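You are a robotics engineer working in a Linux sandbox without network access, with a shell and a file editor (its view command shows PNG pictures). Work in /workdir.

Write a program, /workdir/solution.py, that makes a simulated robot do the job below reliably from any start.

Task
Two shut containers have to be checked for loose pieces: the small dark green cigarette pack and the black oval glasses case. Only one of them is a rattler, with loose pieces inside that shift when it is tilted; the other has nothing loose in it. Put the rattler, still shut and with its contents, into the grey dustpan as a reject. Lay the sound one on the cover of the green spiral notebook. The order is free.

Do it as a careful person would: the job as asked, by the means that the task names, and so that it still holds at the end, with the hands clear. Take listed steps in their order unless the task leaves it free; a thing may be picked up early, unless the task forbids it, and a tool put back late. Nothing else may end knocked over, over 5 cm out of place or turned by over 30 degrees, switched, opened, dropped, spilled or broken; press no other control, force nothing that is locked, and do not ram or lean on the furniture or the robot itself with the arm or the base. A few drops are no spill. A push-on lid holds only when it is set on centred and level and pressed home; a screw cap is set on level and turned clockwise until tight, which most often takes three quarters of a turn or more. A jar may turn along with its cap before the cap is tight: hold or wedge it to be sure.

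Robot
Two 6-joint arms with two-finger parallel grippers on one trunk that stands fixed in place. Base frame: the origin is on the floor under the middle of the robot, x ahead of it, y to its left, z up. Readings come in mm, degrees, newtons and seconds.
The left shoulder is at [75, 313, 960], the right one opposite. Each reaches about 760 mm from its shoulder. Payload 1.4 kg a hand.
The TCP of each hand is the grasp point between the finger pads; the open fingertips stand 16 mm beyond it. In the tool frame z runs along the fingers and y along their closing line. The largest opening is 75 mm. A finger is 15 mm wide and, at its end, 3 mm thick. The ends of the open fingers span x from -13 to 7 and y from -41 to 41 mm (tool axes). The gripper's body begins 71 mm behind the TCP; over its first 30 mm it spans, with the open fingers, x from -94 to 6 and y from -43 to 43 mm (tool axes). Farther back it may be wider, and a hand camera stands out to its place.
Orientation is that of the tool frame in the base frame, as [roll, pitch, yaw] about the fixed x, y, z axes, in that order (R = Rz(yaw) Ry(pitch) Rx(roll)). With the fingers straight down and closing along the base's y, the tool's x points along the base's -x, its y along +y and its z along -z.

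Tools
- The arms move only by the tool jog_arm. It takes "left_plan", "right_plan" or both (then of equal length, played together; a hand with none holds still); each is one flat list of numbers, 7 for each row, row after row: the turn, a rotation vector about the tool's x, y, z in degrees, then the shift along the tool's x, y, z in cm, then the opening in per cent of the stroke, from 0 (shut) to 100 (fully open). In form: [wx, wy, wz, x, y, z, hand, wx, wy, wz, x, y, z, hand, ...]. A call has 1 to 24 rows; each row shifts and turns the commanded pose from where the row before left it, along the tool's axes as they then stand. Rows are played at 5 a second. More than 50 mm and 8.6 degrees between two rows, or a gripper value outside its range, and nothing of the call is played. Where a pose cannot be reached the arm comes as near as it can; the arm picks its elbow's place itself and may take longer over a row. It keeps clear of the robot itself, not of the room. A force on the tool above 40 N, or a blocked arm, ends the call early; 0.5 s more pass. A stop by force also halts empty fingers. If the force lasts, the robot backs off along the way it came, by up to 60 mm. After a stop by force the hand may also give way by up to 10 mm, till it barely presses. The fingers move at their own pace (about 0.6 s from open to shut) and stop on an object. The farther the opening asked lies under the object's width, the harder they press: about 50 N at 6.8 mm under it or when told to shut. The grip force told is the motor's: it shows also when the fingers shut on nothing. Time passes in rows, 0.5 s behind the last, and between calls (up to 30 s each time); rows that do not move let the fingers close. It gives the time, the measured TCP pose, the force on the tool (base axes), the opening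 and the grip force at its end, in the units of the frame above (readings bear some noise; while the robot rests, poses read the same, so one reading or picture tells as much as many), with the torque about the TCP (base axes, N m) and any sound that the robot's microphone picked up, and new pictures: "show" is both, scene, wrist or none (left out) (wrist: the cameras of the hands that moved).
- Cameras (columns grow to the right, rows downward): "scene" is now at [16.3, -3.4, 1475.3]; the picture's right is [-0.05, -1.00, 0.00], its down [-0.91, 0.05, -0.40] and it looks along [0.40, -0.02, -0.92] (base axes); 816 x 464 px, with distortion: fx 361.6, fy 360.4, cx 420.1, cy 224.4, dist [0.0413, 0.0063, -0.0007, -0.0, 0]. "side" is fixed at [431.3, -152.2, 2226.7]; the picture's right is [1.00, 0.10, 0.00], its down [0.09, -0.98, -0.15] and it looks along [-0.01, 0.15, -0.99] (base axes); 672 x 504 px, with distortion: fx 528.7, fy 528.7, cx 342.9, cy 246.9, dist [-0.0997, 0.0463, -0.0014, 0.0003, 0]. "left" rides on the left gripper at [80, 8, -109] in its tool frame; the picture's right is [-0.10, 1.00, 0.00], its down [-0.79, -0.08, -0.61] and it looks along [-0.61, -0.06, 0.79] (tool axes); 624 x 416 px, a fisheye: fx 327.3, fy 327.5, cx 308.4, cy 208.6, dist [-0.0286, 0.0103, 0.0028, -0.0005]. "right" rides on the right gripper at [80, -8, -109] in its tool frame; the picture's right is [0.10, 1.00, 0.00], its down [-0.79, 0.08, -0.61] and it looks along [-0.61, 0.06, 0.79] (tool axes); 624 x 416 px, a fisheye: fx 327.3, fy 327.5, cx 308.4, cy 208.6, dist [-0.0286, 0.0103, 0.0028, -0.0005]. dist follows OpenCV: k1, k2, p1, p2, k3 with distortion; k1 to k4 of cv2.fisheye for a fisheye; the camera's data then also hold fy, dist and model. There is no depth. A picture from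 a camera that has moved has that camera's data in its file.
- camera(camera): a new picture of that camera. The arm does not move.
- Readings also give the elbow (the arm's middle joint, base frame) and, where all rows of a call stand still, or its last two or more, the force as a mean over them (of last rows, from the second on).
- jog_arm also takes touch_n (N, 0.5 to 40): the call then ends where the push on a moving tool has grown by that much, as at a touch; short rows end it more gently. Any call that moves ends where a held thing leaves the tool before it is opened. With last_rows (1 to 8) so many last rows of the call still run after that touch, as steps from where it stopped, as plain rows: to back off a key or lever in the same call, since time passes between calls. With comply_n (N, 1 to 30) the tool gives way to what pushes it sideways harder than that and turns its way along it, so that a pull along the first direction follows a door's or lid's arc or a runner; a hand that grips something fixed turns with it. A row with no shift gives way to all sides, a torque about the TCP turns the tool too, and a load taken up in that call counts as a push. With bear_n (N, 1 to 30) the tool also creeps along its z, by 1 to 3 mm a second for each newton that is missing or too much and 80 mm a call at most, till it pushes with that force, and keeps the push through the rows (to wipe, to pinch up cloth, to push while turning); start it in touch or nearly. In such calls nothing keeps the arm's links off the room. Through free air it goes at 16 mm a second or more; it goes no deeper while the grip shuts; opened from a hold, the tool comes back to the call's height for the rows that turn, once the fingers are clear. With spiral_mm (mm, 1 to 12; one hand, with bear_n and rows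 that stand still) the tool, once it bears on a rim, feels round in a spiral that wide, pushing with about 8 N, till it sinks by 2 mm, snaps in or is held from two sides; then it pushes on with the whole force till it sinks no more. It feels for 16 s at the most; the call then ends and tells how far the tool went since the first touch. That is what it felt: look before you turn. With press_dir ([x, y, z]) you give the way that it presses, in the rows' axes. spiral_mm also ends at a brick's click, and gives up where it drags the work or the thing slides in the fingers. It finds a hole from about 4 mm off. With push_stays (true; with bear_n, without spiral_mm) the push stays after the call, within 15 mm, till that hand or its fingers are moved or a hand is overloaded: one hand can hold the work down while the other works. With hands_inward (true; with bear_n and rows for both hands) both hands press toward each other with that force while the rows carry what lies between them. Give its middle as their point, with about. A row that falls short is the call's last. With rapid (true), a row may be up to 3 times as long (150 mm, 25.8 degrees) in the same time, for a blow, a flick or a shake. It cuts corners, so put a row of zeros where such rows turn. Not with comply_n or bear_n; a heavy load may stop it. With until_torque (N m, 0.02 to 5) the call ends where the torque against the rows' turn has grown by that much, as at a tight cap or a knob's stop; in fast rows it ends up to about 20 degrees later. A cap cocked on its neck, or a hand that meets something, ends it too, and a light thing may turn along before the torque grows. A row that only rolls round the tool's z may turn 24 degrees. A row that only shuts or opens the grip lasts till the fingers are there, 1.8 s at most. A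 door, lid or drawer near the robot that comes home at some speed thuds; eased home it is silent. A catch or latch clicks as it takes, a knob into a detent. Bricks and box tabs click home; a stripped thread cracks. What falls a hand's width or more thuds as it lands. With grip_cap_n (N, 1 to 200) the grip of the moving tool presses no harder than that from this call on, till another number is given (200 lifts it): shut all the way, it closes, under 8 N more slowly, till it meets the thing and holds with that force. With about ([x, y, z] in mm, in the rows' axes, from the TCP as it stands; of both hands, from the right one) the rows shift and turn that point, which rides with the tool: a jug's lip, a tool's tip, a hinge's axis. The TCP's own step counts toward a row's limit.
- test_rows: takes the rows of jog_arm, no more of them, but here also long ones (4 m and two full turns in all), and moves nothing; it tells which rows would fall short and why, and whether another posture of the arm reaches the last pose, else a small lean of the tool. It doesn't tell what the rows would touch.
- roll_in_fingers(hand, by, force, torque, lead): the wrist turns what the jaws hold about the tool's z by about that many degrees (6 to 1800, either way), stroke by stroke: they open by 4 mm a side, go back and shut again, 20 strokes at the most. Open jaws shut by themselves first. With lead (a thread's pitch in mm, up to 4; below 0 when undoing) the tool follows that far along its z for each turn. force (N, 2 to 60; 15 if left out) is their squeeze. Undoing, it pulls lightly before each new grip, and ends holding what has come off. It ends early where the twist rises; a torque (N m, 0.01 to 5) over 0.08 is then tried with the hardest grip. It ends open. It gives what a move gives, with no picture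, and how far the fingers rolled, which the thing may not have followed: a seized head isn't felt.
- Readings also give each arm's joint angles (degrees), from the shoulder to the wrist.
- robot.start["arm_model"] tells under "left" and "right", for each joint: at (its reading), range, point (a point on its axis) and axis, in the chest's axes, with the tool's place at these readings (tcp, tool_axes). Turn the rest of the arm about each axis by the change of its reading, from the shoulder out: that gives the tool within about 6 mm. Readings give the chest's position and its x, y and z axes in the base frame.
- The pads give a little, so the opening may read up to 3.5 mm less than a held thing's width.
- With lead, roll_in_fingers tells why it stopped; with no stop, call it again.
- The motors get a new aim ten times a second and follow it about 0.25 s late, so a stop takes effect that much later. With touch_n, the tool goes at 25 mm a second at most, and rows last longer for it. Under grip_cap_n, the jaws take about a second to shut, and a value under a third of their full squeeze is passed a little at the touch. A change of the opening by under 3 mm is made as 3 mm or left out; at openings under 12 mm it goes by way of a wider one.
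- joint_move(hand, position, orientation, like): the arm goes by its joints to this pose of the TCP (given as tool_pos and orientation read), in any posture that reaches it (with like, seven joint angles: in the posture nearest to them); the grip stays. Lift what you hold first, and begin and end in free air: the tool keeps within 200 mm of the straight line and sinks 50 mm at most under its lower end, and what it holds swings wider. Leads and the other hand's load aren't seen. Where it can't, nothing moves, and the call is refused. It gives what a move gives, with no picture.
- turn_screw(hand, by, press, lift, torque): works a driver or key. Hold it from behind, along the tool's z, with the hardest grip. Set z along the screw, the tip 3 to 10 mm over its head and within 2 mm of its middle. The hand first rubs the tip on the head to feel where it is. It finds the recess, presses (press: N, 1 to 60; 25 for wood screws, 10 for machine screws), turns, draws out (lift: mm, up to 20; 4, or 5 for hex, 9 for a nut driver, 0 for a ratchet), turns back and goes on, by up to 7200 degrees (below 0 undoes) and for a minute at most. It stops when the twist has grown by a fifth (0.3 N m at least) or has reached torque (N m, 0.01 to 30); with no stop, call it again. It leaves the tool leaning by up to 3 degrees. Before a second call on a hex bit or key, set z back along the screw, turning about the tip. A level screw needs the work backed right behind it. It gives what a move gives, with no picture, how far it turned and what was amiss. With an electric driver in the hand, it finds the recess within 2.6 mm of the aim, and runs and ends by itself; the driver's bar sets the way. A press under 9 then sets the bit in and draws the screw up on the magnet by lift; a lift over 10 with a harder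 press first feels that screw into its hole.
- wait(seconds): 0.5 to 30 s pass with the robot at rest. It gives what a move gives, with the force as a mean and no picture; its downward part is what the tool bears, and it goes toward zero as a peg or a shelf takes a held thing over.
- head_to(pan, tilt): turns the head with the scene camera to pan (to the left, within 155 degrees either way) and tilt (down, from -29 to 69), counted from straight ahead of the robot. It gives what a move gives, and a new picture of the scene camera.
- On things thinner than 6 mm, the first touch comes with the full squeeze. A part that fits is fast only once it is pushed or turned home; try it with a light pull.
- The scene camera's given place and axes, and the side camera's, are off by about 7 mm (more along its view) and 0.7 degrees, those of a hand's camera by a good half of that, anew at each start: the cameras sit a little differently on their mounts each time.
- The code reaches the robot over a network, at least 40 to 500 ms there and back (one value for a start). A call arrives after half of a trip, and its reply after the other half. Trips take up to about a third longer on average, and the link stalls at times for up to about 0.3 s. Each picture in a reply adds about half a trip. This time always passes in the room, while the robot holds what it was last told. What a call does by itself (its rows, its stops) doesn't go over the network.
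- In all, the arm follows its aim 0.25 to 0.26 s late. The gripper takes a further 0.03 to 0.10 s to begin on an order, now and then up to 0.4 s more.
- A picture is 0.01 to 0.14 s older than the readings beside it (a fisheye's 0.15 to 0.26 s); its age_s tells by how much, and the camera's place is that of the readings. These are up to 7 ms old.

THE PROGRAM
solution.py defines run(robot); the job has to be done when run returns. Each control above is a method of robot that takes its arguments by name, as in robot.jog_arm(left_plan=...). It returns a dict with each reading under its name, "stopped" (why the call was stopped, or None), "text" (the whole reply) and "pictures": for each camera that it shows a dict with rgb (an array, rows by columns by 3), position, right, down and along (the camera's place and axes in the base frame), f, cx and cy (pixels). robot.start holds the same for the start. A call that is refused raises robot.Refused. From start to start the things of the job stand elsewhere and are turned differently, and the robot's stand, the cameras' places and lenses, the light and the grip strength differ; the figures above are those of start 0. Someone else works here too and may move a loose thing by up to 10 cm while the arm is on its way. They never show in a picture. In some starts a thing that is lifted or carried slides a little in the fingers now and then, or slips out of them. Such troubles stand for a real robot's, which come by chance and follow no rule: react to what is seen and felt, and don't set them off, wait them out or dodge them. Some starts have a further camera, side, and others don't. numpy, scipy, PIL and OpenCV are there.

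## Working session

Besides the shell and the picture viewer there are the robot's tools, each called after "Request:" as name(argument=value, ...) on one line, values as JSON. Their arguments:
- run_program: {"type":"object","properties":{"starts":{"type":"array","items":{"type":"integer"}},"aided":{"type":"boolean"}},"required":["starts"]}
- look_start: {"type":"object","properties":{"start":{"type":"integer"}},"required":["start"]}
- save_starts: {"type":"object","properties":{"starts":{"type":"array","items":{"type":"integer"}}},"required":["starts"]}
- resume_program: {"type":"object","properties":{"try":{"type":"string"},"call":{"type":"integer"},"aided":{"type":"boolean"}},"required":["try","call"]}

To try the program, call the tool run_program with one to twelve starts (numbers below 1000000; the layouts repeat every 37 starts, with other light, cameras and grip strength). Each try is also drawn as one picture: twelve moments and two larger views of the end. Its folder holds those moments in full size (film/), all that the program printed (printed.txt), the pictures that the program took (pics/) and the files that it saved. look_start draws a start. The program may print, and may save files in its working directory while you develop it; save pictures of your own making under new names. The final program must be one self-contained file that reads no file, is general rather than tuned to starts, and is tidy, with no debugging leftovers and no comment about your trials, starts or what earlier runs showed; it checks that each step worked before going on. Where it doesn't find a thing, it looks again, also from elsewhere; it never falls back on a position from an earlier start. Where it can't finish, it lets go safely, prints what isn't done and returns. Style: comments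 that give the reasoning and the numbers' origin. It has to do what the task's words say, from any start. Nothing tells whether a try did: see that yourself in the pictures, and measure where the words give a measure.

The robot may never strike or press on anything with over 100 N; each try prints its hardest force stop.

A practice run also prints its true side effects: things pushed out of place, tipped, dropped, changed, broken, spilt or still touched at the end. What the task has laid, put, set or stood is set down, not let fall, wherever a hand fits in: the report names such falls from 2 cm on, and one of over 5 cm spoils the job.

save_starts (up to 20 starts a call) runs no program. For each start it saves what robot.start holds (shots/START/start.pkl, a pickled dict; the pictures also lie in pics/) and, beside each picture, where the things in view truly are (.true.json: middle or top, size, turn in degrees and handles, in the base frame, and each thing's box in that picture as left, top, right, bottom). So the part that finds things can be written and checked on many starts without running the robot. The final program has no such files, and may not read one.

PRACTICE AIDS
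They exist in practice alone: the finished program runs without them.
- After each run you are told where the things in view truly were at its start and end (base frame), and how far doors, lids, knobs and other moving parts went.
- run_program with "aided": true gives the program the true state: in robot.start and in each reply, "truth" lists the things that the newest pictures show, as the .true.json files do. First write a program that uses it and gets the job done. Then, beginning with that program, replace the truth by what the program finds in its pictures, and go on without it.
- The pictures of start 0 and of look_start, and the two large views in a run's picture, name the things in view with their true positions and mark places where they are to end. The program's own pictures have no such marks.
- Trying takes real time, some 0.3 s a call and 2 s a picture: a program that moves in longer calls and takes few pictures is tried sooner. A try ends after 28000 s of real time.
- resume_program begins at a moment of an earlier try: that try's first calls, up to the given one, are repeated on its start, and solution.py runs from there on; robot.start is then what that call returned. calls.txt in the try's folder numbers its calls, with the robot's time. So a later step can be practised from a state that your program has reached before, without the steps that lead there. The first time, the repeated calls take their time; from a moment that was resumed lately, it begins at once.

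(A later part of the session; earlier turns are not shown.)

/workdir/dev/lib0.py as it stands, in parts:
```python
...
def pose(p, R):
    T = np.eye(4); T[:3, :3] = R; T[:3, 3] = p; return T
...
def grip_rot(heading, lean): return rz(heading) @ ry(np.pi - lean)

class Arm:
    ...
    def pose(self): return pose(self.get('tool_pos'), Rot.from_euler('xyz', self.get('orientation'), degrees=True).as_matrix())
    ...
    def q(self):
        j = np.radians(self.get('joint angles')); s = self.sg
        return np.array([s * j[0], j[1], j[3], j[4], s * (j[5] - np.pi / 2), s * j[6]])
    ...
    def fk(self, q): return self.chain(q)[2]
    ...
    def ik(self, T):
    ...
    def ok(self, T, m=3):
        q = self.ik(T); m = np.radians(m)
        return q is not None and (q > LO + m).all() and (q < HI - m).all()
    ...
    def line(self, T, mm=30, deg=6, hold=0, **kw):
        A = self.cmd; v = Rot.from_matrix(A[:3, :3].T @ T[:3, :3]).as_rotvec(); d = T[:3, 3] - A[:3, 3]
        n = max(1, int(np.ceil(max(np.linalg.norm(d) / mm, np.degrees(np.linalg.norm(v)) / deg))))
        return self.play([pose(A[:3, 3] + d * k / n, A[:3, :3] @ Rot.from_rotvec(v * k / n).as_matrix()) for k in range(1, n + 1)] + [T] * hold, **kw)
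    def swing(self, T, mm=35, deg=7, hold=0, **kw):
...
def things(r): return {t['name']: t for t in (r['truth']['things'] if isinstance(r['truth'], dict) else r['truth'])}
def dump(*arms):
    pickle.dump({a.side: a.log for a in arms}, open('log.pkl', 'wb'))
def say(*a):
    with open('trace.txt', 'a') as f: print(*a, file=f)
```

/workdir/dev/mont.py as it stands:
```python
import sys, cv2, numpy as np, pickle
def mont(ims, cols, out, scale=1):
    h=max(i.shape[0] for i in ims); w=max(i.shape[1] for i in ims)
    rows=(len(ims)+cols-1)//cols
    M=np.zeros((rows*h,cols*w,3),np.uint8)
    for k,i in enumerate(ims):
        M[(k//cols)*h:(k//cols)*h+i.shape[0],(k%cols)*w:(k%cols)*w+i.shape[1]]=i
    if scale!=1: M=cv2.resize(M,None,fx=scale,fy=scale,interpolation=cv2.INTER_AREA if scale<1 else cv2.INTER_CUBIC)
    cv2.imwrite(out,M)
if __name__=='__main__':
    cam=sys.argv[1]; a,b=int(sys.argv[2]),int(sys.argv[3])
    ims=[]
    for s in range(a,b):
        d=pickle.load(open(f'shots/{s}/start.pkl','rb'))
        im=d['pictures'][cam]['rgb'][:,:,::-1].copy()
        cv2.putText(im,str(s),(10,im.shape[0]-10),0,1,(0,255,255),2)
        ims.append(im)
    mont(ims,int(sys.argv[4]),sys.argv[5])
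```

```bash
cd /workdir
cat > dev/e11.py <<'E'
def run(robot):
    L = Arm(robot, 'left'); L.grip = 0; t0 = time.time()
    try:
        H = pose([400, 300, 950], grip_rot(0, np.radians(20))); L.cmd = H
        G0 = pose([545, 356, 761], grip_rot(np.radians(-80), np.radians(10)))
        up = lambda G, h: pose(G[:3, 3] + [0, 0, h], G[:3, :3])
        def pk(tag):
            t = things(L.r)['cigarette pack']; say('PACK', tag, t['centre'], t['yaw'], t['tilt']); return t
        for a in (70, -70):
            q0 = np.radians([0, 30, 90, 50, 0, 80]); q = q0.copy(); q[4] += np.radians(a)
            L.swing(L.fk(q), deg=20, mm=90, rapid=True, hold=2, tag='t')
            L.swing(up(G0, 50), deg=14, mm=60, rapid=True); L.line(up(G0, -10), mm=15)
            L.grip = 100; L.line(L.cmd, hold=1, show='wrist', tag='laid'); t = pk('laid')
            c = np.array(t['centre']); y = np.radians(t['yaw']); ax = np.array([-np.sin(y), np.cos(y), 0]); c = c + 6 * ax
            n = np.array([np.cos(y), np.sin(y), 0]); n *= np.sign(n[0])
            P = pose([*(c + 45 * n)[:2], 762], grip_rot(np.arctan2(n[1], n[0]), np.radians(25)))
            L.line(up(G0, 50)); L.grip = 0
            L.swing(up(P, 45), deg=20, mm=60, rapid=True); L.line(P, mm=15, hold=1, show='wrist', tag='behind'); pk('behind')
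            for d in (25, 40, 55):
                L.line(pose(P[:3, 3] - d * n, P[:3, :3]), mm=5, hold=1, show='wrist', tag='push'); t = pk('push%d' % d)
            if a < 0: break
            L.line(up(pose(P[:3, 3] - 45 * n, P[:3, :3]), 50)); L.grip = 100
            y = np.radians(t['yaw'] + 90); G = pose([*t['centre'][:2], 761], grip_rot(y, np.radians(10)))
            L.swing(up(G, 50), deg=20, mm=60, rapid=True); L.line(up(G, -5), mm=15); L.grip = 0; L.line(L.cmd, hold=3, tag='shut')
            L.line(up(G, 60))
        print('real s', time.time() - t0)
    finally:
        dump(L)
E
cat dev/lib0.py dev/e11.py > solution.py; ls -l --time-style=full-iso runs/004_start*/film.png runs/004_start*/solution.py runs/004_start*/trace.txt runs/004_start*/log.pkl 2>/dev/null
```

```text
-rw-r--r-- 1 agent agent  1284861 1970-01-01 00:00:00.000000000 +0000 runs/004_start17/film.png
-rw-r--r-- 1 agent agent 12560689 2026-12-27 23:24:39.728681035 +0000 runs/004_start17/log.pkl
-rw-r--r-- 1 agent agent     6838 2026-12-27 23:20:37.761840944 +0000 runs/004_start17/solution.py
-rw-r--r-- 1 agent agent  1311401 1970-01-01 00:00:00.000000000 +0000 runs/004_start9/film.png
-rw-r--r-- 1 agent agent 12559552 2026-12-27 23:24:18.944680275 +0000 runs/004_start9/log.pkl
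-rw-r--r-- 1 agent agent     6838 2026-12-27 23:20:37.625542752 +0000 runs/004_start9/solution.py
```

Request:
resume_program(try="005_start12", call=19, aided=true)

```text
start 12: the program ran to its end; ended at 79 s after 25 calls; force stops 0; side effects: cigarette pack is still touched; picture: runs/020_start12/film.png
truly, at the start (base frame, mm): cigarette pack middle [560.0, 356.0, 753.0], turned -155.0 degrees; dustpan middle [395.0, -313.0, 775.0], turned 85.0 degrees; glasses case middle [351.0, 252.0, 763.0], turned -106.0 degrees; notebook middle [548.0, 146.0, 749.0], turned 81.0 degrees; cover of the yellow paperback book middle [648.0, -62.0, 775.0], turned to -0.0 degrees (shut 0.0, open 180.0); front half of the yellow paperback book middle [648.0, -62.0, 772.0], turned to -0.0 degrees (shut 0.0, open 180.0); yellow paperback book middle [648.0, -62.0, 765.0], turned -94.0 degrees; cover of the blue paperback book middle [650.0, -65.0, 760.0], turned to -0.0 degrees (shut 0.0, open 180.0)
truly, at the end (base frame, mm): cigarette pack middle [513.0, 345.0, 753.0], turned -172.0 degrees; dustpan middle [395.0, -313.0, 775.0], turned 85.0 degrees; glasses case middle [351.0, 252.0, 763.0], turned -106.0 degrees; notebook middle [548.0, 146.0, 749.0], turned 81.0 degrees; cigarette pack lid middle [518.0, 304.0, 756.0], turned to 0.0 degrees (shut 0.0, open 150.0); yellow paperback book middle [648.0, -62.0, 765.0], turned -94.0 degrees; front half of the yellow paperback book middle [648.0, -62.0, 772.0], turned to -0.0 degrees (shut 0.0, open 180.0); cover of the yellow paperback book middle [648.0, -62.0, 775.0], turned to -0.0 degrees (shut 0.0, open 180.0); cover of the blue paperback book middle [650.0, -65.0, 760.0], turned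 to -0.0 degrees (shut 0.0, open 180.0); front half of the blue paperback book middle [650.0, -65.0, 756.0], turned to -0.0 degrees (shut 0.0, open 180.0); blue paperback book middle [650.0, -65.0, 747.0], turned -86.0 degrees
truly, parts that move: cover of the yellow paperback book turns from 0 (shut) to 180 (open) degrees: -0 at the start, -0 to -0 on the way, -0 at the end; front half of the yellow paperback book turns from 0 (shut) to 180 (open) degrees: -0 at the start, -0 to -0 on the way, -0 at the end; cover of the blue paperback book turns from 0 (shut) to 180 (open) degrees: -0 at the start, -0 to -0 on the way, -0 at the end; cigarette pack lid turns from 0 (shut) to 150 (open) degrees: 0 at the start, 0 to 0.1 on the way, 0 at the end; front half of the blue paperback book turns from 0 (shut) to 180 (open) degrees: -0 at the start, -0 to -0 on the way, -0 at the end; cover of the pale pink paperback book turns from 0 (shut) to 180 (open) degrees: -0 at the start, -0 to -0 on the way, -0 at the end; front half of the pale pink paperback book turns from 0 (shut) to 180 (open) degrees: -0 at the start, -0 to -0 on the way, -0 at the end; cover of the white paperback book turns from 0 (shut) to 180 (open) degrees: -0 at the start, -0 to -0 on the way, -0 at the end
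real s 140.31194496154785
```

```bash
cd /workdir; d=$(ls -d runs/* | tail -1); grep -E 'PACK|push|behind|laid' $d/trace.txt | cut -c1-200; python3 - <<'E'
import sys,glob,pickle; sys.path.insert(0,'dev')
from mont import *
log=pickle.load(open(sorted(glob.glob('runs/*'))[-1]+'/log.pkl','rb'))['left']
mont([e['r']['pictures']['left']['rgb'][20:300,150:470,::-1] for e in log if e['r']['pictures']],5,'dev/m1.png')
E
```

```text
l laid     t43.8 cmd[545. 356. 751.] err[ 3.2 -1.9 12.1] F[-0.15, -0.31, 0.28] w74.9 g0.1 
PACK laid [548.0, 351.0, 753.0] -170.0 0
l behind   t49.1 cmd[593. 353. 762.] err[ 2.4 -1.1  6. ] F[6.0, -0.1, 0.6] w14.8 g0.0 
PACK behind [548.0, 351.0, 753.0] -170.0 0
l push     t51.1 cmd[569. 349. 762.] err[7.6 1.  2.4] F[6.2, 0.0, -0.4] w0.0 g0.1 
PACK push25 [542.0, 350.0, 753.0] -171.0 0
l push     t52.5 cmd[554. 346. 762.] err[7.8 2.5 2.6] F[4.7, 0.6, 0.4] w0.0 g0.0 
PACK push40 [528.0, 349.0, 753.0] -171.0 0
l push     t54.0 cmd[539. 343. 762.] err[8.2 2.2 2. ] F[4.3, 1.1, 0.7] w0.0 g0.2 
PACK push55 [513.0, 347.0, 753.0] -172.0 0
l laid     t69.1 cmd[545. 356. 751.] err[-7.6 -4.9 11.6] F[-1.51, -0.8, 4.84] w74.1 g0.0 
PACK laid [549.0, 349.0, 753.0] -171.0 0
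l behind   t73.4 cmd[594. 350. 762.] err[ 3.  -1.5  7.3] F[5.7, 0.8, 1.0] w31.6 g0.1 
PACK behind [547.0, 349.0, 753.0] -170.0 0
l push     t75.2 cmd[570. 346. 762.] err[8.2 1.  2.1] F[1.0, 0.2, 1.4] w0.0 g20.5 
PACK push25 [543.0, 349.0, 753.0] -171.0 0
l push     t76.8 cmd[555. 344. 762.] err[8.8 3.4 2.4] F[9.7, 0.0, -0.5] w0.0 g20.4 
PACK push40 [530.0, 347.0, 753.0] -171.0 0
l push     t78.5 cmd[540. 342. 762.] err[6.7 3.  2.1] F[6.3, 1.5, -0.5] w0.0 g20.5 
PACK push55 [513.0, 345.0, 753.0] -172.0 0
```

View /workdir/dev/m1.png

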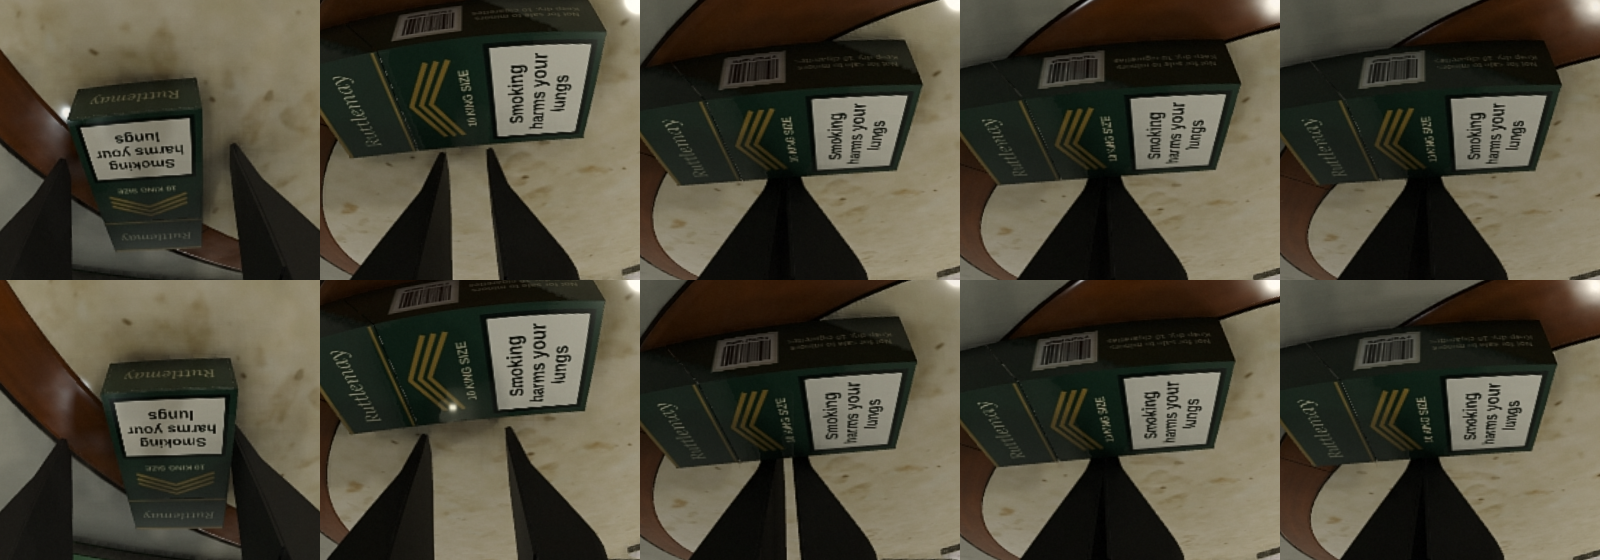

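```bash
cd /workdir
cat > dev/e12.py <<'E'
def run(robot):
    L = Arm(robot, 'left'); t0 = time.time()
    try:
        up = lambda G, h: pose(G[:3, 3] + [0, 0, h], G[:3, :3])
        # take the pack by its lid, hang the body down and sweep it over the table
        y = np.radians(-155); ax = np.array([-np.sin(y), np.cos(y), 0])
        G = pose(np.array([560, 356, 759]) + 48 * ax, grip_rot(np.radians(-65), np.radians(10)))
        L.line(up(G, 12), mm=15); L.line(G); L.grip = 0; L.line(L.cmd, hold=3, show='wrist', tag='shut')
        L.line(up(G, 100))
        V = pose([560, 330, 900], grip_rot(0, np.radians(75)))
        L.swing(V, deg=16, mm=80, rapid=True, show='both', tag='hang')
        V = pose([700, 330, 1300], grip_rot(0, np.radians(100)))
        L.swing(V, deg=20, mm=120, rapid=True, tag='high')
        for k in range(2):
            L.swing(pose([450, 300, 950], grip_rot(0, np.radians(10))), deg=25, mm=148, rapid=True)
            L.swing(V, deg=25, mm=148, rapid=True, show='wrist', tag='flick')
        L.swing(pose([520, 300, 1480], grip_rot(0, np.radians(120))), deg=20, mm=120, rapid=True)
        L.grip = 100; L.line(L.cmd, hold=5, show='scene', tag='drop')
        L.swing(pose([450, 300, 900], grip_rot(0, np.radians(20))), deg=20, mm=120, rapid=True, show='both')
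        print('real s', time.time() - t0)
    finally:
        dump(L)
E
cat dev/lib0.py dev/e12.py > solution.py
cat > dev/pics.py <<'E'
import sys,glob,pickle; sys.path.insert(0,'dev')
from mont import *
run=sorted(glob.glob('runs/*'))[-1] if len(sys.argv)<2 else sys.argv[1]
F=[f for f in sorted(glob.glob(run+'/pics/*.png')) if '000_' not in f]
if len(sys.argv)>2: F=eval('F[%s]'%sys.argv[2])
ims=[]
for f in F:
    im=cv2.resize(cv2.imread(f),(520,330),interpolation=cv2.INTER_AREA); cv2.putText(im,f.split('/')[-1][:-4],(5,320),0,.6,(0,255,255),2); ims.append(im)
mont(ims,3,'dev/m1.png')
E
```

```text
(no output)
```

Request:
resume_program(try="005_start12", call=16, aided=true)

```text
start 12: the program crashed; ended at 34 s after 4 calls; force stops 0; side effects: cigarette pack lid is still touched; picture: runs/021_start12/film.png
truly, at the start (base frame, mm): cigarette pack middle [560.0, 356.0, 753.0], turned -155.0 degrees; dustpan middle [395.0, -313.0, 775.0], turned 85.0 degrees; glasses case middle [351.0, 252.0, 763.0], turned -106.0 degrees; notebook middle [548.0, 146.0, 749.0], turned 81.0 degrees; cover of the yellow paperback book middle [648.0, -62.0, 775.0], turned to -0.0 degrees (shut 0.0, open 180.0); front half of the yellow paperback book middle [648.0, -62.0, 772.0], turned to -0.0 degrees (shut 0.0, open 180.0); yellow paperback book middle [648.0, -62.0, 765.0], turned -94.0 degrees; cover of the blue paperback book middle [650.0, -65.0, 760.0], turned to -0.0 degrees (shut 0.0, open 180.0)
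truly, at the end (base frame, mm): cigarette pack middle [563.0, 358.0, 837.0], turned -151.0 degrees; dustpan middle [395.0, -313.0, 775.0], turned 85.0 degrees; glasses case middle [351.0, 252.0, 763.0], turned -106.0 degrees; notebook middle [548.0, 146.0, 749.0], turned 81.0 degrees; cigarette pack lid middle [582.0, 321.0, 840.0], turned to 0.9 degrees (shut 0.0, open 150.0); cover of the yellow paperback book middle [648.0, -62.0, 775.0], turned to -0.0 degrees (shut 0.0, open 180.0); front half of the yellow paperback book middle [648.0, -62.0, 772.0], turned to -0.0 degrees (shut 0.0, open 180.0); yellow paperback book middle [648.0, -62.0, 765.0], turned -94.0 degrees; cover of the blue paperback book middle [650.0, -65.0, 760.0], turned to -0.0 degrees (shut 0.0, open 180.0); front half of the blue paperback book middle [650.0, -65.0, 756.0], turned to -0.0 degrees (shut 0.0, open 180.0); blue paperback book middle [650.0, -65.0, 747.0], turned -86.0 degrees
truly, parts that move: cover of the yellow paperback book turns from 0 (shut) to 180 (open) degrees: -0 at the start, -0 to -0 on the way, -0 at the end; front half of the yellow paperback book turns from 0 (shut) to 180 (open) degrees: -0 at the start, -0 to -0 on the way, -0 at the end; cover of the blue paperback book turns from 0 (shut) to 180 (open) degrees: -0 at the start, -0 to -0 on the way, -0 at the end; cigarette pack lid turns from 0 (shut) to 150 (open) degrees: -0 at the start, -0 to 1 on the way, 0.9 at the end; front half of the blue paperback book turns from 0 (shut) to 180 (open) degrees: -0 at the start, -0 to -0 on the way, -0 at the end
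Traceback (most recent call last):
  File "solution.py", line 113, in run
    L.swing(V, deg=16, mm=80, rapid=True, show='both', tag='hang')
    ~~~~~~~^^^^^^^^^^^^^^^^^^^^^^^^^^^^^^^^^^^^^^^^^^^^^^^^^^^^^^^
  File "solution.py", line 86, in swing
    P = [self.fk(a + (b - a) * k / n) for k in range(n + 1)]
                      ~~^~~
TypeError: unsupported operand type(s) for -: 'float' and 'NoneType'
```

```bash
cd /workdir; python3 dev/pics.py
```

```text
(no output)
```

View /workdir/dev/m1.png

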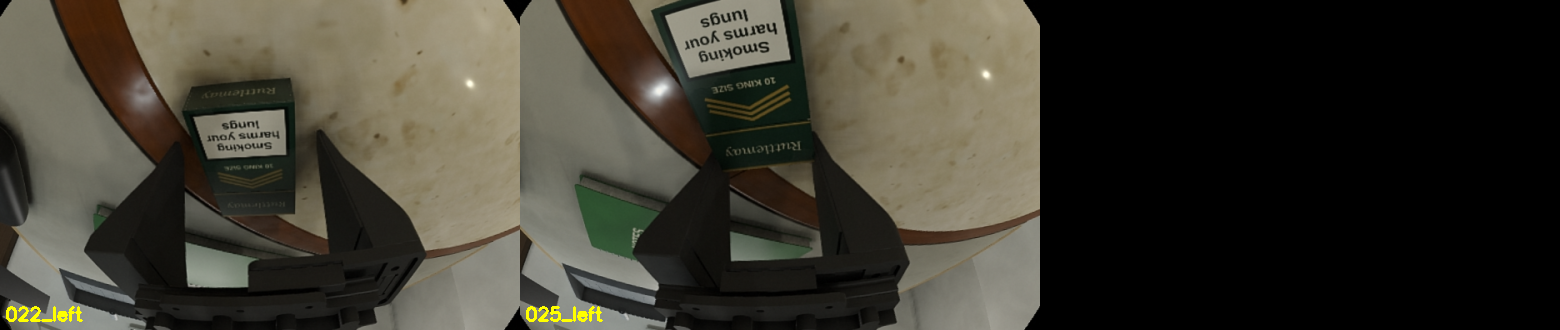

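```bash
cd /workdir; ls; ls dev runs; cat dev/lib0.py dev/cam0.py
```

```text
dev
pics
runs
shots
solution.py
start0
dev:
a1.py
a2.py
a3.py
a4.py
a5.py
a6.py
cam0.py
e10.py
e11.py
e12.py
e2.py
e3.py
e4.py
e5.py
e6.py
e7.py
e8.py
e9.py
kin.py
lib0.py
m1.png
m2.png
m3.py
m_004_start17.png
m_004_start9.png
mont.py
pics.py
plot.py
summ.py

runs:
003_start0
004_start17
004_start9
005_start12
005_start4
006_start12
007_start12
008_start12
009_start12
010_start1
011_start16
012_start49
013_start1003
014_start77777
015_start23
016_start12
017_start12
018_start12
019_start12
020_start12
021_start12
import pickle, time
import cv2
import numpy as np
from scipy.spatial.transform import Rotation as Rot

DESK = 743.0
UPPER, FORE, FORE_BEND, WRIST, SH_OUT = 264.0, 252.3, np.radians(13.76), 74.0, 20.0
TCP_OFF = np.array([44.0, 0.0, 166.3])
LO = np.radians([-148, -88, 2, -88, -88, -118]); HI = np.radians([148, 118, 175, 88, 88, 118])

def rx(a): c, s = np.cos(a), np.sin(a); return np.array([[1, 0, 0], [0, c, -s], [0, s, c]])
def ry(a): c, s = np.cos(a), np.sin(a); return np.array([[c, 0, s], [0, 1, 0], [-s, 0, c]])
def rz(a): c, s = np.cos(a), np.sin(a); return np.array([[c, -s, 0], [s, c, 0], [0, 0, 1]])
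def pose(p, R):
    T = np.eye(4); T[:3, :3] = R; T[:3, 3] = p; return T
def wrap(a): return (a + np.pi) % (2 * np.pi) - np.pi
def grip_rot(heading, lean): return rz(heading) @ ry(np.pi - lean)

class Arm:
    def __init__(self, robot, side):
        self.robot, self.side = robot, side
        self.sg = -1.0 if side == 'left' else 1.0
        self.root = np.array([60.0, -300.0 * self.sg, 960.0])
        self.r = robot.start
        self.cmd = self.pose
        self.grip = 100.0
        self.log = []
    def get(self, k): return self.r[self.side + '_' + k]
    @property
    def pose(self): return pose(self.get('tool_pos'), Rot.from_euler('xyz', self.get('orientation'), degrees=True).as_matrix())
    @property
    def q(self):
        j = np.radians(self.get('joint angles')); s = self.sg
        return np.array([s * j[0], j[1], j[3], j[4], s * (j[5] - np.pi / 2), s * j[6]])
    def chain(self, q):
        A = rz(q[0]); up = np.array([0, 0, 1.0])
        sh = self.root + A[:, 0] * SH_OUT
        el = sh + A @ ry(q[1]) @ up * UPPER
        wr = el + A @ ry(q[1] + q[2] - FORE_BEND) @ up * FORE
        B = A @ ry(q[1] + q[2] + q[3]); wp = wr + B[:, 2] * WRIST
        R = B @ rx(q[4]) @ rz(q[5])
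        return [self.root, sh, el, wr, wp, wp], [up, A[:, 1], A[:, 1], A[:, 1], B[:, 0], R[:, 2]], pose(wp + R @ TCP_OFF, R)
    def fk(self, q): return self.chain(q)[2]
    def jac(self, q):
        P, A, T = self.chain(q)
        return np.array([np.r_[np.cross(a, T[:3, 3] - p) / 1000, a] for p, a in zip(P, A)]).T
    def ik(self, T):
        R = T[:3, :3]; w = T[:3, 3] - R @ TCP_OFF - self.root
        a = np.arctan2(w[1], w[0]); M = rz(-a) @ R
        phi = np.arctan2(M[0, 2], M[2, 2]) % (2 * np.pi)
        r = np.hypot(w[0], w[1]) - SH_OUT - WRIST * np.sin(phi); z = w[2] - WRIST * np.cos(phi)
        c = (r * r + z * z - UPPER ** 2 - FORE ** 2) / (2 * UPPER * FORE)
        if abs(c) > 1: return None
        e = np.arccos(c); s = np.arctan2(r, z) - np.arctan2(FORE * np.sin(e), UPPER + FORE * c); e += FORE_BEND
        return np.array([a, s, e, phi - s - e, -np.arcsin(M[1, 2]), np.arctan2(M[1, 0], M[1, 1])])
    def ok(self, T, m=3):
        q = self.ik(T); m = np.radians(m)
        return q is not None and (q > LO + m).all() and (q < HI - m).all()
    def play(self, path, tag='', **kw):
        rows = []; T = self.cmd
        for N in path:
            D = np.linalg.inv(T) @ N
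            rows.append([*np.degrees(Rot.from_matrix(D[:3, :3]).as_rotvec()), *(D[:3, 3] / 10), self.grip]); T = N
        for i in range(0, len(rows), 24):
            k = dict(kw)
            if i + 24 < len(rows): k.pop('show', None)
            self.r = self.robot.jog_arm(**{self.side + '_plan': [float(v) for row in rows[i:i + 24] for v in row]}, **k)
            self.cmd = path[min(i + 24, len(rows)) - 1]
            self.note(tag)
        return self.r
    def note(self, tag):
        r = self.r
        self.log.append(dict(tag=tag, cmd=self.cmd.copy(), r={k: v for k, v in r.items()}))
        known = ('time_s', 'left_', 'right_', 'chest', 'head', 'left joints', 'right joints')
        extra = [l for l in r['text'].split('\n') if not l.startswith(known)]
        say('%s %-8s t%.1f cmd%s err%s F%s w%.1f g%.1f' % (self.side[0], tag, r['time_s'], np.round(self.cmd[:3, 3]), np.round(self.pose[:3, 3] - self.cmd[:3, 3], 1), r.get(self.side + '_mean force', self.get('contact_force')), self.get('width'), self.get('grasp_force')), r['stopped'] or '', *extra)
    def line(self, T, mm=30, deg=6, hold=0, **kw):
        A = self.cmd; v = Rot.from_matrix(A[:3, :3].T @ T[:3, :3]).as_rotvec(); d = T[:3, 3] - A[:3, 3]
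        n = max(1, int(np.ceil(max(np.linalg.norm(d) / mm, np.degrees(np.linalg.norm(v)) / deg))))
        return self.play([pose(A[:3, 3] + d * k / n, A[:3, :3] @ Rot.from_rotvec(v * k / n).as_matrix()) for k in range(1, n + 1)] + [T] * hold, **kw)
    def swing(self, T, mm=35, deg=7, hold=0, **kw):
        a, b = self.ik(self.cmd), self.ik(T)
        assert b is not None, T
        n = 1
        while True:
            P = [self.fk(a + (b - a) * k / n) for k in range(n + 1)]
            if all(np.linalg.norm(x[:3, 3] - y[:3, 3]) <= mm and np.degrees(Rot.from_matrix(x[:3, :3].T @ y[:3, :3]).magnitude()) <= deg for x, y in zip(P, P[1:])): break
            n += 1
        return self.play(P[1:] + [T] * hold, **kw)
    def settle(self, T, n=3, tol=1.5, **kw):
        for _ in range(n):
            dq = self.ik(T) - self.ik(self.pose)
            if np.linalg.norm(self.pose[:3, 3] - T[:3, 3]) < tol: break
            self.line(self.fk(self.ik(self.cmd) + dq), tag='settle', **kw)
    def park(self, **kw):
        return self.swing(self.fk(np.radians([-self.sg * 72, 10, 88, 80, 0, 0])), tag='park', **kw)

def things(r): return {t['name']: t for t in (r['truth']['things'] if isinstance(r['truth'], dict) else r['truth'])}
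def dump(*arms):
    pickle.dump({a.side: a.log for a in arms}, open('log.pkl', 'wb'))
def say(*a):
    with open('trace.txt', 'a') as f: print(*a, file=f)
import numpy as np, cv2
class Cam:
    def __init__(self, d):
        self.rgb = d['rgb']; self.p = np.array(d['position'], float)
        R = np.array([d['right'], d['down'], d['along']], float); u, _, v = np.linalg.svd(R); self.R = u @ v
        self.f = np.array([d['f'], d.get('fy', d['f'])]); self.c = np.array([d['cx'], d['cy']])
        self.dist = np.array(d.get('dist', np.zeros(5)), float); self.fish = d.get('model') == 'fisheye'
    def proj(self, P):
        return self.pix((np.asarray(P, float) - self.p) @ self.R.T)
    def pix(self, Q):
        k = self.dist
        if self.fish:
            r = np.maximum(np.hypot(Q[..., 0], Q[..., 1]), 1e-9); t = np.arctan2(r, Q[..., 2]); t2 = t * t
            xy = Q[..., :2] * (t * (1 + t2 * (k[0] + t2 * (k[1] + t2 * (k[2] + t2 * k[3])))) / r)[..., None]
        else:
            z = np.maximum(Q[..., 2], 1e-3); x, y = Q[..., 0] / z, Q[..., 1] / z; r2 = x * x + y * y
            g = 1 + r2 * (k[0] + r2 * (k[1] + r2 * k[4]))
            xy = np.stack([x * g + 2 * k[2] * x * y + k[3] * (r2 + 2 * x * x), y * g + k[2] * (r2 + 2 * y * y) + 2 * k[3] * x * y], -1)
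        return xy * self.f + self.c
    def rays(self, uv):
        uv = np.asarray(uv, float).reshape(-1, 2); k = self.dist; xy = (uv - self.c) / self.f
        if self.fish:
            d = np.maximum(np.linalg.norm(xy, axis=1), 1e-9); t = d.copy()
            for _ in range(8):
                t2 = t * t; t = d / (1 + t2 * (k[0] + t2 * (k[1] + t2 * (k[2] + t2 * k[3]))))
            Q = np.c_[xy * (np.sin(t) / d)[:, None], np.cos(t)]
        else:
            Q = np.c_[cv2.undistortPoints(xy.reshape(-1, 1, 2), np.eye(3), k).reshape(-1, 2), np.ones(len(xy))]
            Q /= np.linalg.norm(Q, axis=1)[:, None]
        return Q @ self.R
    def hit(self, uv, z):
        d = self.rays(uv); return self.p + d * ((z - self.p[2]) / d[:, 2])[:, None]
```

```bash
cd /workdir; cat dev/e12.py; cat runs/021_start12/calls.txt | cut -c1-150; cat runs/021_start12/trace.txt | cut -c1-200; ls runs/021_start12 runs/021_start12/pics; cat dev/pics.py dev/mont.py
```

```text
def run(robot):
    L = Arm(robot, 'left'); t0 = time.time()
    try:
        up = lambda G, h: pose(G[:3, 3] + [0, 0, h], G[:3, :3])
        # take the pack by its lid, hang the body down and sweep it over the table
        y = np.radians(-155); ax = np.array([-np.sin(y), np.cos(y), 0])
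        G = pose(np.array([560, 356, 759]) + 48 * ax, grip_rot(np.radians(-65), np.radians(10)))
        L.line(up(G, 12), mm=15); L.line(G); L.grip = 0; L.line(L.cmd, hold=3, show='wrist', tag='shut')
        L.line(up(G, 100))
        V = pose([560, 330, 900], grip_rot(0, np.radians(75)))
        L.swing(V, deg=16, mm=80, rapid=True, show='both', tag='hang')
        V = pose([700, 330, 1300], grip_rot(0, np.radians(100)))
        L.swing(V, deg=20, mm=120, rapid=True, tag='high')
        for k in range(2):
            L.swing(pose([450, 300, 950], grip_rot(0, np.radians(10))), deg=25, mm=148, rapid=True)
            L.swing(V, deg=25, mm=148, rapid=True, show='wrist', tag='flick')
        L.swing(pose([520, 300, 1480], grip_rot(0, np.radians(120))), deg=20, mm=120, rapid=True)
        L.grip = 100; L.line(L.cmd, hold=5, show='scene', tag='drop')
        L.swing(pose([450, 300, 900], grip_rot(0, np.radians(20))), deg=20, mm=120, rapid=True, show='both')
        print('real s', time.time() - t0)
    finally:
        dump(L)
1 4.4 s jog_arm
2 7.3 s jog_arm
3 8.4 s head_to
4 13.5 s jog_arm
5 14.9 s jog_arm
6 16.2 s jog_arm
7 17.4 s jog_arm
8 18.5 s jog_arm
9 19.7 s jog_arm
10 20.9 s jog_arm
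11 22.1 s jog_arm
12 23.3 s jog_arm
13 24.5 s jog_arm
14 25.7 s jog_arm
15 26.9 s jog_arm
16 28.1 s jog_arm
17 29.6 s jog_arm
18 30.6 s jog_arm
19 32.1 s jog_arm
20 33.6 s jog_arm
l          t29.6 cmd[580. 312. 771.] err[ 3.7 -0.5  3.4] F[-12.1, 0.4, 1.3] w74.9 g0.1 
l          t30.6 cmd[580. 312. 759.] err[ 3.3 -0.9  4.8] F[7.0, 1.0, 0.2] w74.9 g0.0 
l shut     t32.1 cmd[580. 312. 759.] err[6.4 0.5 2.7] F[1.36, 0.35, 0.98] w45.6 g56.6 
l          t33.6 cmd[580. 312. 859.] err[16.5  0.3 -4.1] F[-2.2, 0.2, 0.3] w45.6 g57.7 
runs/021_start12:
calls.txt
film
film.png
log.pkl
pics
printed.txt
solution.py
trace.txt

runs/021_start12/pics:
022_left.json
022_left.png
025_left.json
025_left.png
import sys,glob,pickle; sys.path.insert(0,'dev')
from mont import *
run=sorted(glob.glob('runs/*'))[-1] if len(sys.argv)<2 else sys.argv[1]
F=[f for f in sorted(glob.glob(run+'/pics/*.png')) if '000_' not in f]
if len(sys.argv)>2: F=eval('F[%s]'%sys.argv[2])
ims=[]
for f in F:
    im=cv2.resize(cv2.imread(f),(520,330),interpolation=cv2.INTER_AREA); cv2.putText(im,f.split('/')[-1][:-4],(5,320),0,.6,(0,255,255),2); ims.append(im)
mont(ims,3,'dev/m1.png')
import sys, cv2, numpy as np, pickle
def mont(ims, cols, out, scale=1):
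    h=max(i.shape[0] for i in ims); w=max(i.shape[1] for i in ims)
    rows=(len(ims)+cols-1)//cols
    M=np.zeros((rows*h,cols*w,3),np.uint8)
    for k,i in enumerate(ims):
        M[(k//cols)*h:(k//cols)*h+i.shape[0],(k%cols)*w:(k%cols)*w+i.shape[1]]=i
    if scale!=1: M=cv2.resize(M,None,fx=scale,fy=scale,interpolation=cv2.INTER_AREA if scale<1 else cv2.INTER_CUBIC)
    cv2.imwrite(out,M)
if __name__=='__main__':
    cam=sys.argv[1]; a,b=int(sys.argv[2]),int(sys.argv[3])
    ims=[]
    for s in range(a,b):
        d=pickle.load(open(f'shots/{s}/start.pkl','rb'))
        im=d['pictures'][cam]['rgb'][:,:,::-1].copy()
        cv2.putText(im,str(s),(10,im.shape[0]-10),0,1,(0,255,255),2)
        ims.append(im)
    mont(ims,int(sys.argv[4]),sys.argv[5])
```

```bash
cd /workdir; cat shots/12/pics/*scene.true.json | head -c 5000; echo; ls shots/12/pics
```

```text
{"time_s": 0.0, "things": [{"name": "cigarette pack", "centre": [560.0, 356.0, 753.0], "size": [46.0, 76.0, 21.0], "yaw": -155.0, "tilt": 0, "foot_top_z": [743.0, 764.0], "box": [290, 237, 322, 260]}, {"name": "dustpan", "centre": [395.0, -313.0, 775.0], "size": [343.0, 245.0, 64.0], "yaw": 85.0, "tilt": 0, "foot_top_z": [743.0, 807.0], "handles": [[386.0, -431.0, 792.0]], "box": [487, 258, 644, 365]}, {"name": "glasses case", "centre": [351.0, 252.0, 763.0], "size": [159.0, 64.0, 40.0], "yaw": -106.0, "tilt": 1, "foot_top_z": [742.0, 784.0], "box": [294, 298, 358, 337]}, {"name": "notebook", "centre": [548.0, 146.0, 749.0], "size": [155.0, 210.0, 13.0], "yaw": 81.0, "tilt": 0, "foot_top_z": [743.0, 756.0], "box": [341, 221, 414, 291]}, {"name": "cover of the yellow paperback book", "centre": [648.0, -62.0, 775.0], "handles": [[644.0, -115.0, 776.0]], "moves": "turns", "axis": [-1.0, 0.07, 0.0], "pivot": [652.0, -7.0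, 776.0], "now": -0.0, "shut_open": [0.0, 180.0], "box": [432, 215, 465, 245]}, {"name": "front half of the yellow paperback book", "centre": [648.0, -62.0, 772.0], "handles": [[644.0, -115.0, 771.0]], "moves": "turns", "axis": [-1.0, 0.07, 0.0], "pivot": [652.0, -7.0, 768.0], "now": -0.0, "shut_open": [0.0, 180.0]}, {"name": "yellow paperback book", "centre": [648.0, -62.0, 765.0], "size": [111.0, 178.0, 8.0], "yaw": -94.0, "tilt": 0, "foot_top_z": [761.0, 768.0]}, {"name": "cover of the blue paperback book", "centre": [650.0, -65.0, 760.0], "handles": [[654.0, -127.0, 761.0]], "moves": "turns", "axis": [-1.0, -0.07, 0.0], "pivot": [646.0, -1.0, 761.0], "now": -0.0, "shut_open": [0.0, 180.0], "box": [431, 210, 438, 252]}]}
000_left.json
000_left.png
000_left.true.json
000_right.json
000_right.png
000_right.true.json
000_scene.json
000_scene.png
000_scene.true.json
000_side.json
000_side.png
000_side.true.json
```

```bash
cd /workdir; cat > dev/e13.py <<'EOF'
def run(robot):
    L = Arm(robot, 'left'); Rr = Arm(robot, 'right'); t0 = time.time()
    try:
        L.grip = 0
        L.cmd = pose([580, 312, 859], grip_rot(np.radians(-65), np.radians(10)))
        L.line(pose([480, 300, 880], grip_rot(np.radians(-30), np.radians(20))))
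        # body hangs down from the lid; the right hand's shut fingers push it open
        V = pose([480, 100, 930], grip_rot(np.radians(-90), np.radians(80)))
        L.swing(V, deg=14, mm=70, rapid=True, show='both', tag='hang')
        for k in range(2):
            L.swing(pose([480, 160, 900], grip_rot(np.radians(-60), np.radians(20))), deg=25, mm=148, rapid=True)
            L.swing(pose([480, 0, 1150], grip_rot(np.radians(-60), np.radians(100))), deg=25, mm=148, rapid=True, show='wrist', tag='flick')
        L.swing(pose([520, 200, 1480], grip_rot(0, np.radians(120))), deg=20, mm=120, rapid=True)
        L.grip = 100; L.line(L.cmd, hold=5, show='scene', tag='drop')
        L.swing(pose([450, 250, 900], grip_rot(0, np.radians(20))), deg=20, mm=120, rapid=True, show='both')
        print('real s', time.time() - t0)
    finally:
        dump(L)
EOF
cat dev/lib0.py dev/e13.py > solution.py
python -c "
import sys; sys.path.insert(0,'dev')
from lib0 import *
class R: start=pickle.load(open('shots/12/start.pkl','rb'))
L=Arm(R,'left')
for T in [pose([480, 300, 880], grip_rot(np.radians(-30), np.radians(20))),pose([480, 100, 930], grip_rot(np.radians(-90), np.radians(80))),pose([480, 160, 900], grip_rot(np.radians(-60), np.radians(20))),pose([480, 0, 1150], grip_rot(np.radians(-60), np.radians(100))),pose([520, 200, 1480], grip_rot(0, np.radians(120))),pose([450, 250, 900], grip_rot(0, np.radians(20)))]:
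    q=L.ik(T); print(L.ok(T), None if q is None else np.degrees(q).round())
"
```

```text
True [ 1. 28. 93. 42. 10. 30.]
True [-6. 32. 99. 18. 78. 59.]
True [-17.  33.  80.  52.  13.  41.]
True [-24.   7. 113. -43.  35.  -7.]
True [-19.  10.  49.  -1. -16.  10.]
True [-8. 20. 99. 41. -3. -7.]
```

Request:
resume_program(try="021_start12", call=20, aided=true)

```text
start 12: the program ran to its end; ended at 49 s after 9 calls; force stops 0; side effects: cigarette pack was dropped, not set down; cigarette pack was let fall 65 cm into its place; picture: runs/022_start12/film.png
truly, at the start (base frame, mm): cigarette pack middle [560.0, 356.0, 753.0], turned -155.0 degrees; dustpan middle [395.0, -313.0, 775.0], turned 85.0 degrees; glasses case middle [351.0, 252.0, 763.0], turned -106.0 degrees; notebook middle [548.0, 146.0, 749.0], turned 81.0 degrees; cover of the yellow paperback book middle [648.0, -62.0, 775.0], turned to -0.0 degrees (shut 0.0, open 180.0); front half of the yellow paperback book middle [648.0, -62.0, 772.0], turned to -0.0 degrees (shut 0.0, open 180.0); yellow paperback book middle [648.0, -62.0, 765.0], turned -94.0 degrees; cover of the blue paperback book middle [650.0, -65.0, 760.0], turned to -0.0 degrees (shut 0.0, open 180.0)
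truly, at the end (base frame, mm): cigarette pack middle [516.0, 193.0, 766.0], turned -89.0 degrees; dustpan middle [395.0, -313.0, 775.0], turned 85.0 degrees; glasses case middle [351.0, 252.0, 763.0], turned -106.0 degrees; notebook middle [548.0, 146.0, 749.0], turned 81.0 degrees; cigarette pack lid middle [474.0, 193.0, 764.0], turned to -0.0 degrees (shut 0.0, open 150.0); cover of the yellow paperback book middle [648.0, -62.0, 775.0], turned to -0.0 degrees (shut 0.0, open 180.0); front half of the yellow paperback book middle [648.0, -62.0, 772.0], turned to -0.0 degrees (shut 0.0, open 180.0); yellow paperback book middle [648.0, -62.0, 765.0], turned -94.0 degrees; cover of the blue paperback book middle [650.0, -65.0, 760.0], turned to -0.0 degrees (shut 0.0, open 180.0); front half of the blue paperback book middle [650.0, -65.0, 756.0], turned to -0.0 degrees (shut 0.0, open 180.0); blue paperback book middle [650.0, -65.0, 747.0], turned -86.0 degrees
truly, parts that move: cover of the yellow paperback book turns from 0 (shut) to 180 (open) degrees: -0 at the start, -0 to -0 on the way, -0 at the end; front half of the yellow paperback book turns from 0 (shut) to 180 (open) degrees: -0 at the start, -0 to -0 on the way, -0 at the end; cover of the blue paperback book turns from 0 (shut) to 180 (open) degrees: -0 at the start, -0 to -0 on the way, -0 at the end; cigarette pack lid turns from 0 (shut) to 150 (open) degrees: -0 at the start, -0 to 1 on the way, -0 at the end; front half of the blue paperback book turns from 0 (shut) to 180 (open) degrees: -0 at the start, -0 to -0 on the way, -0 at the end
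real s 42.58529710769653
```

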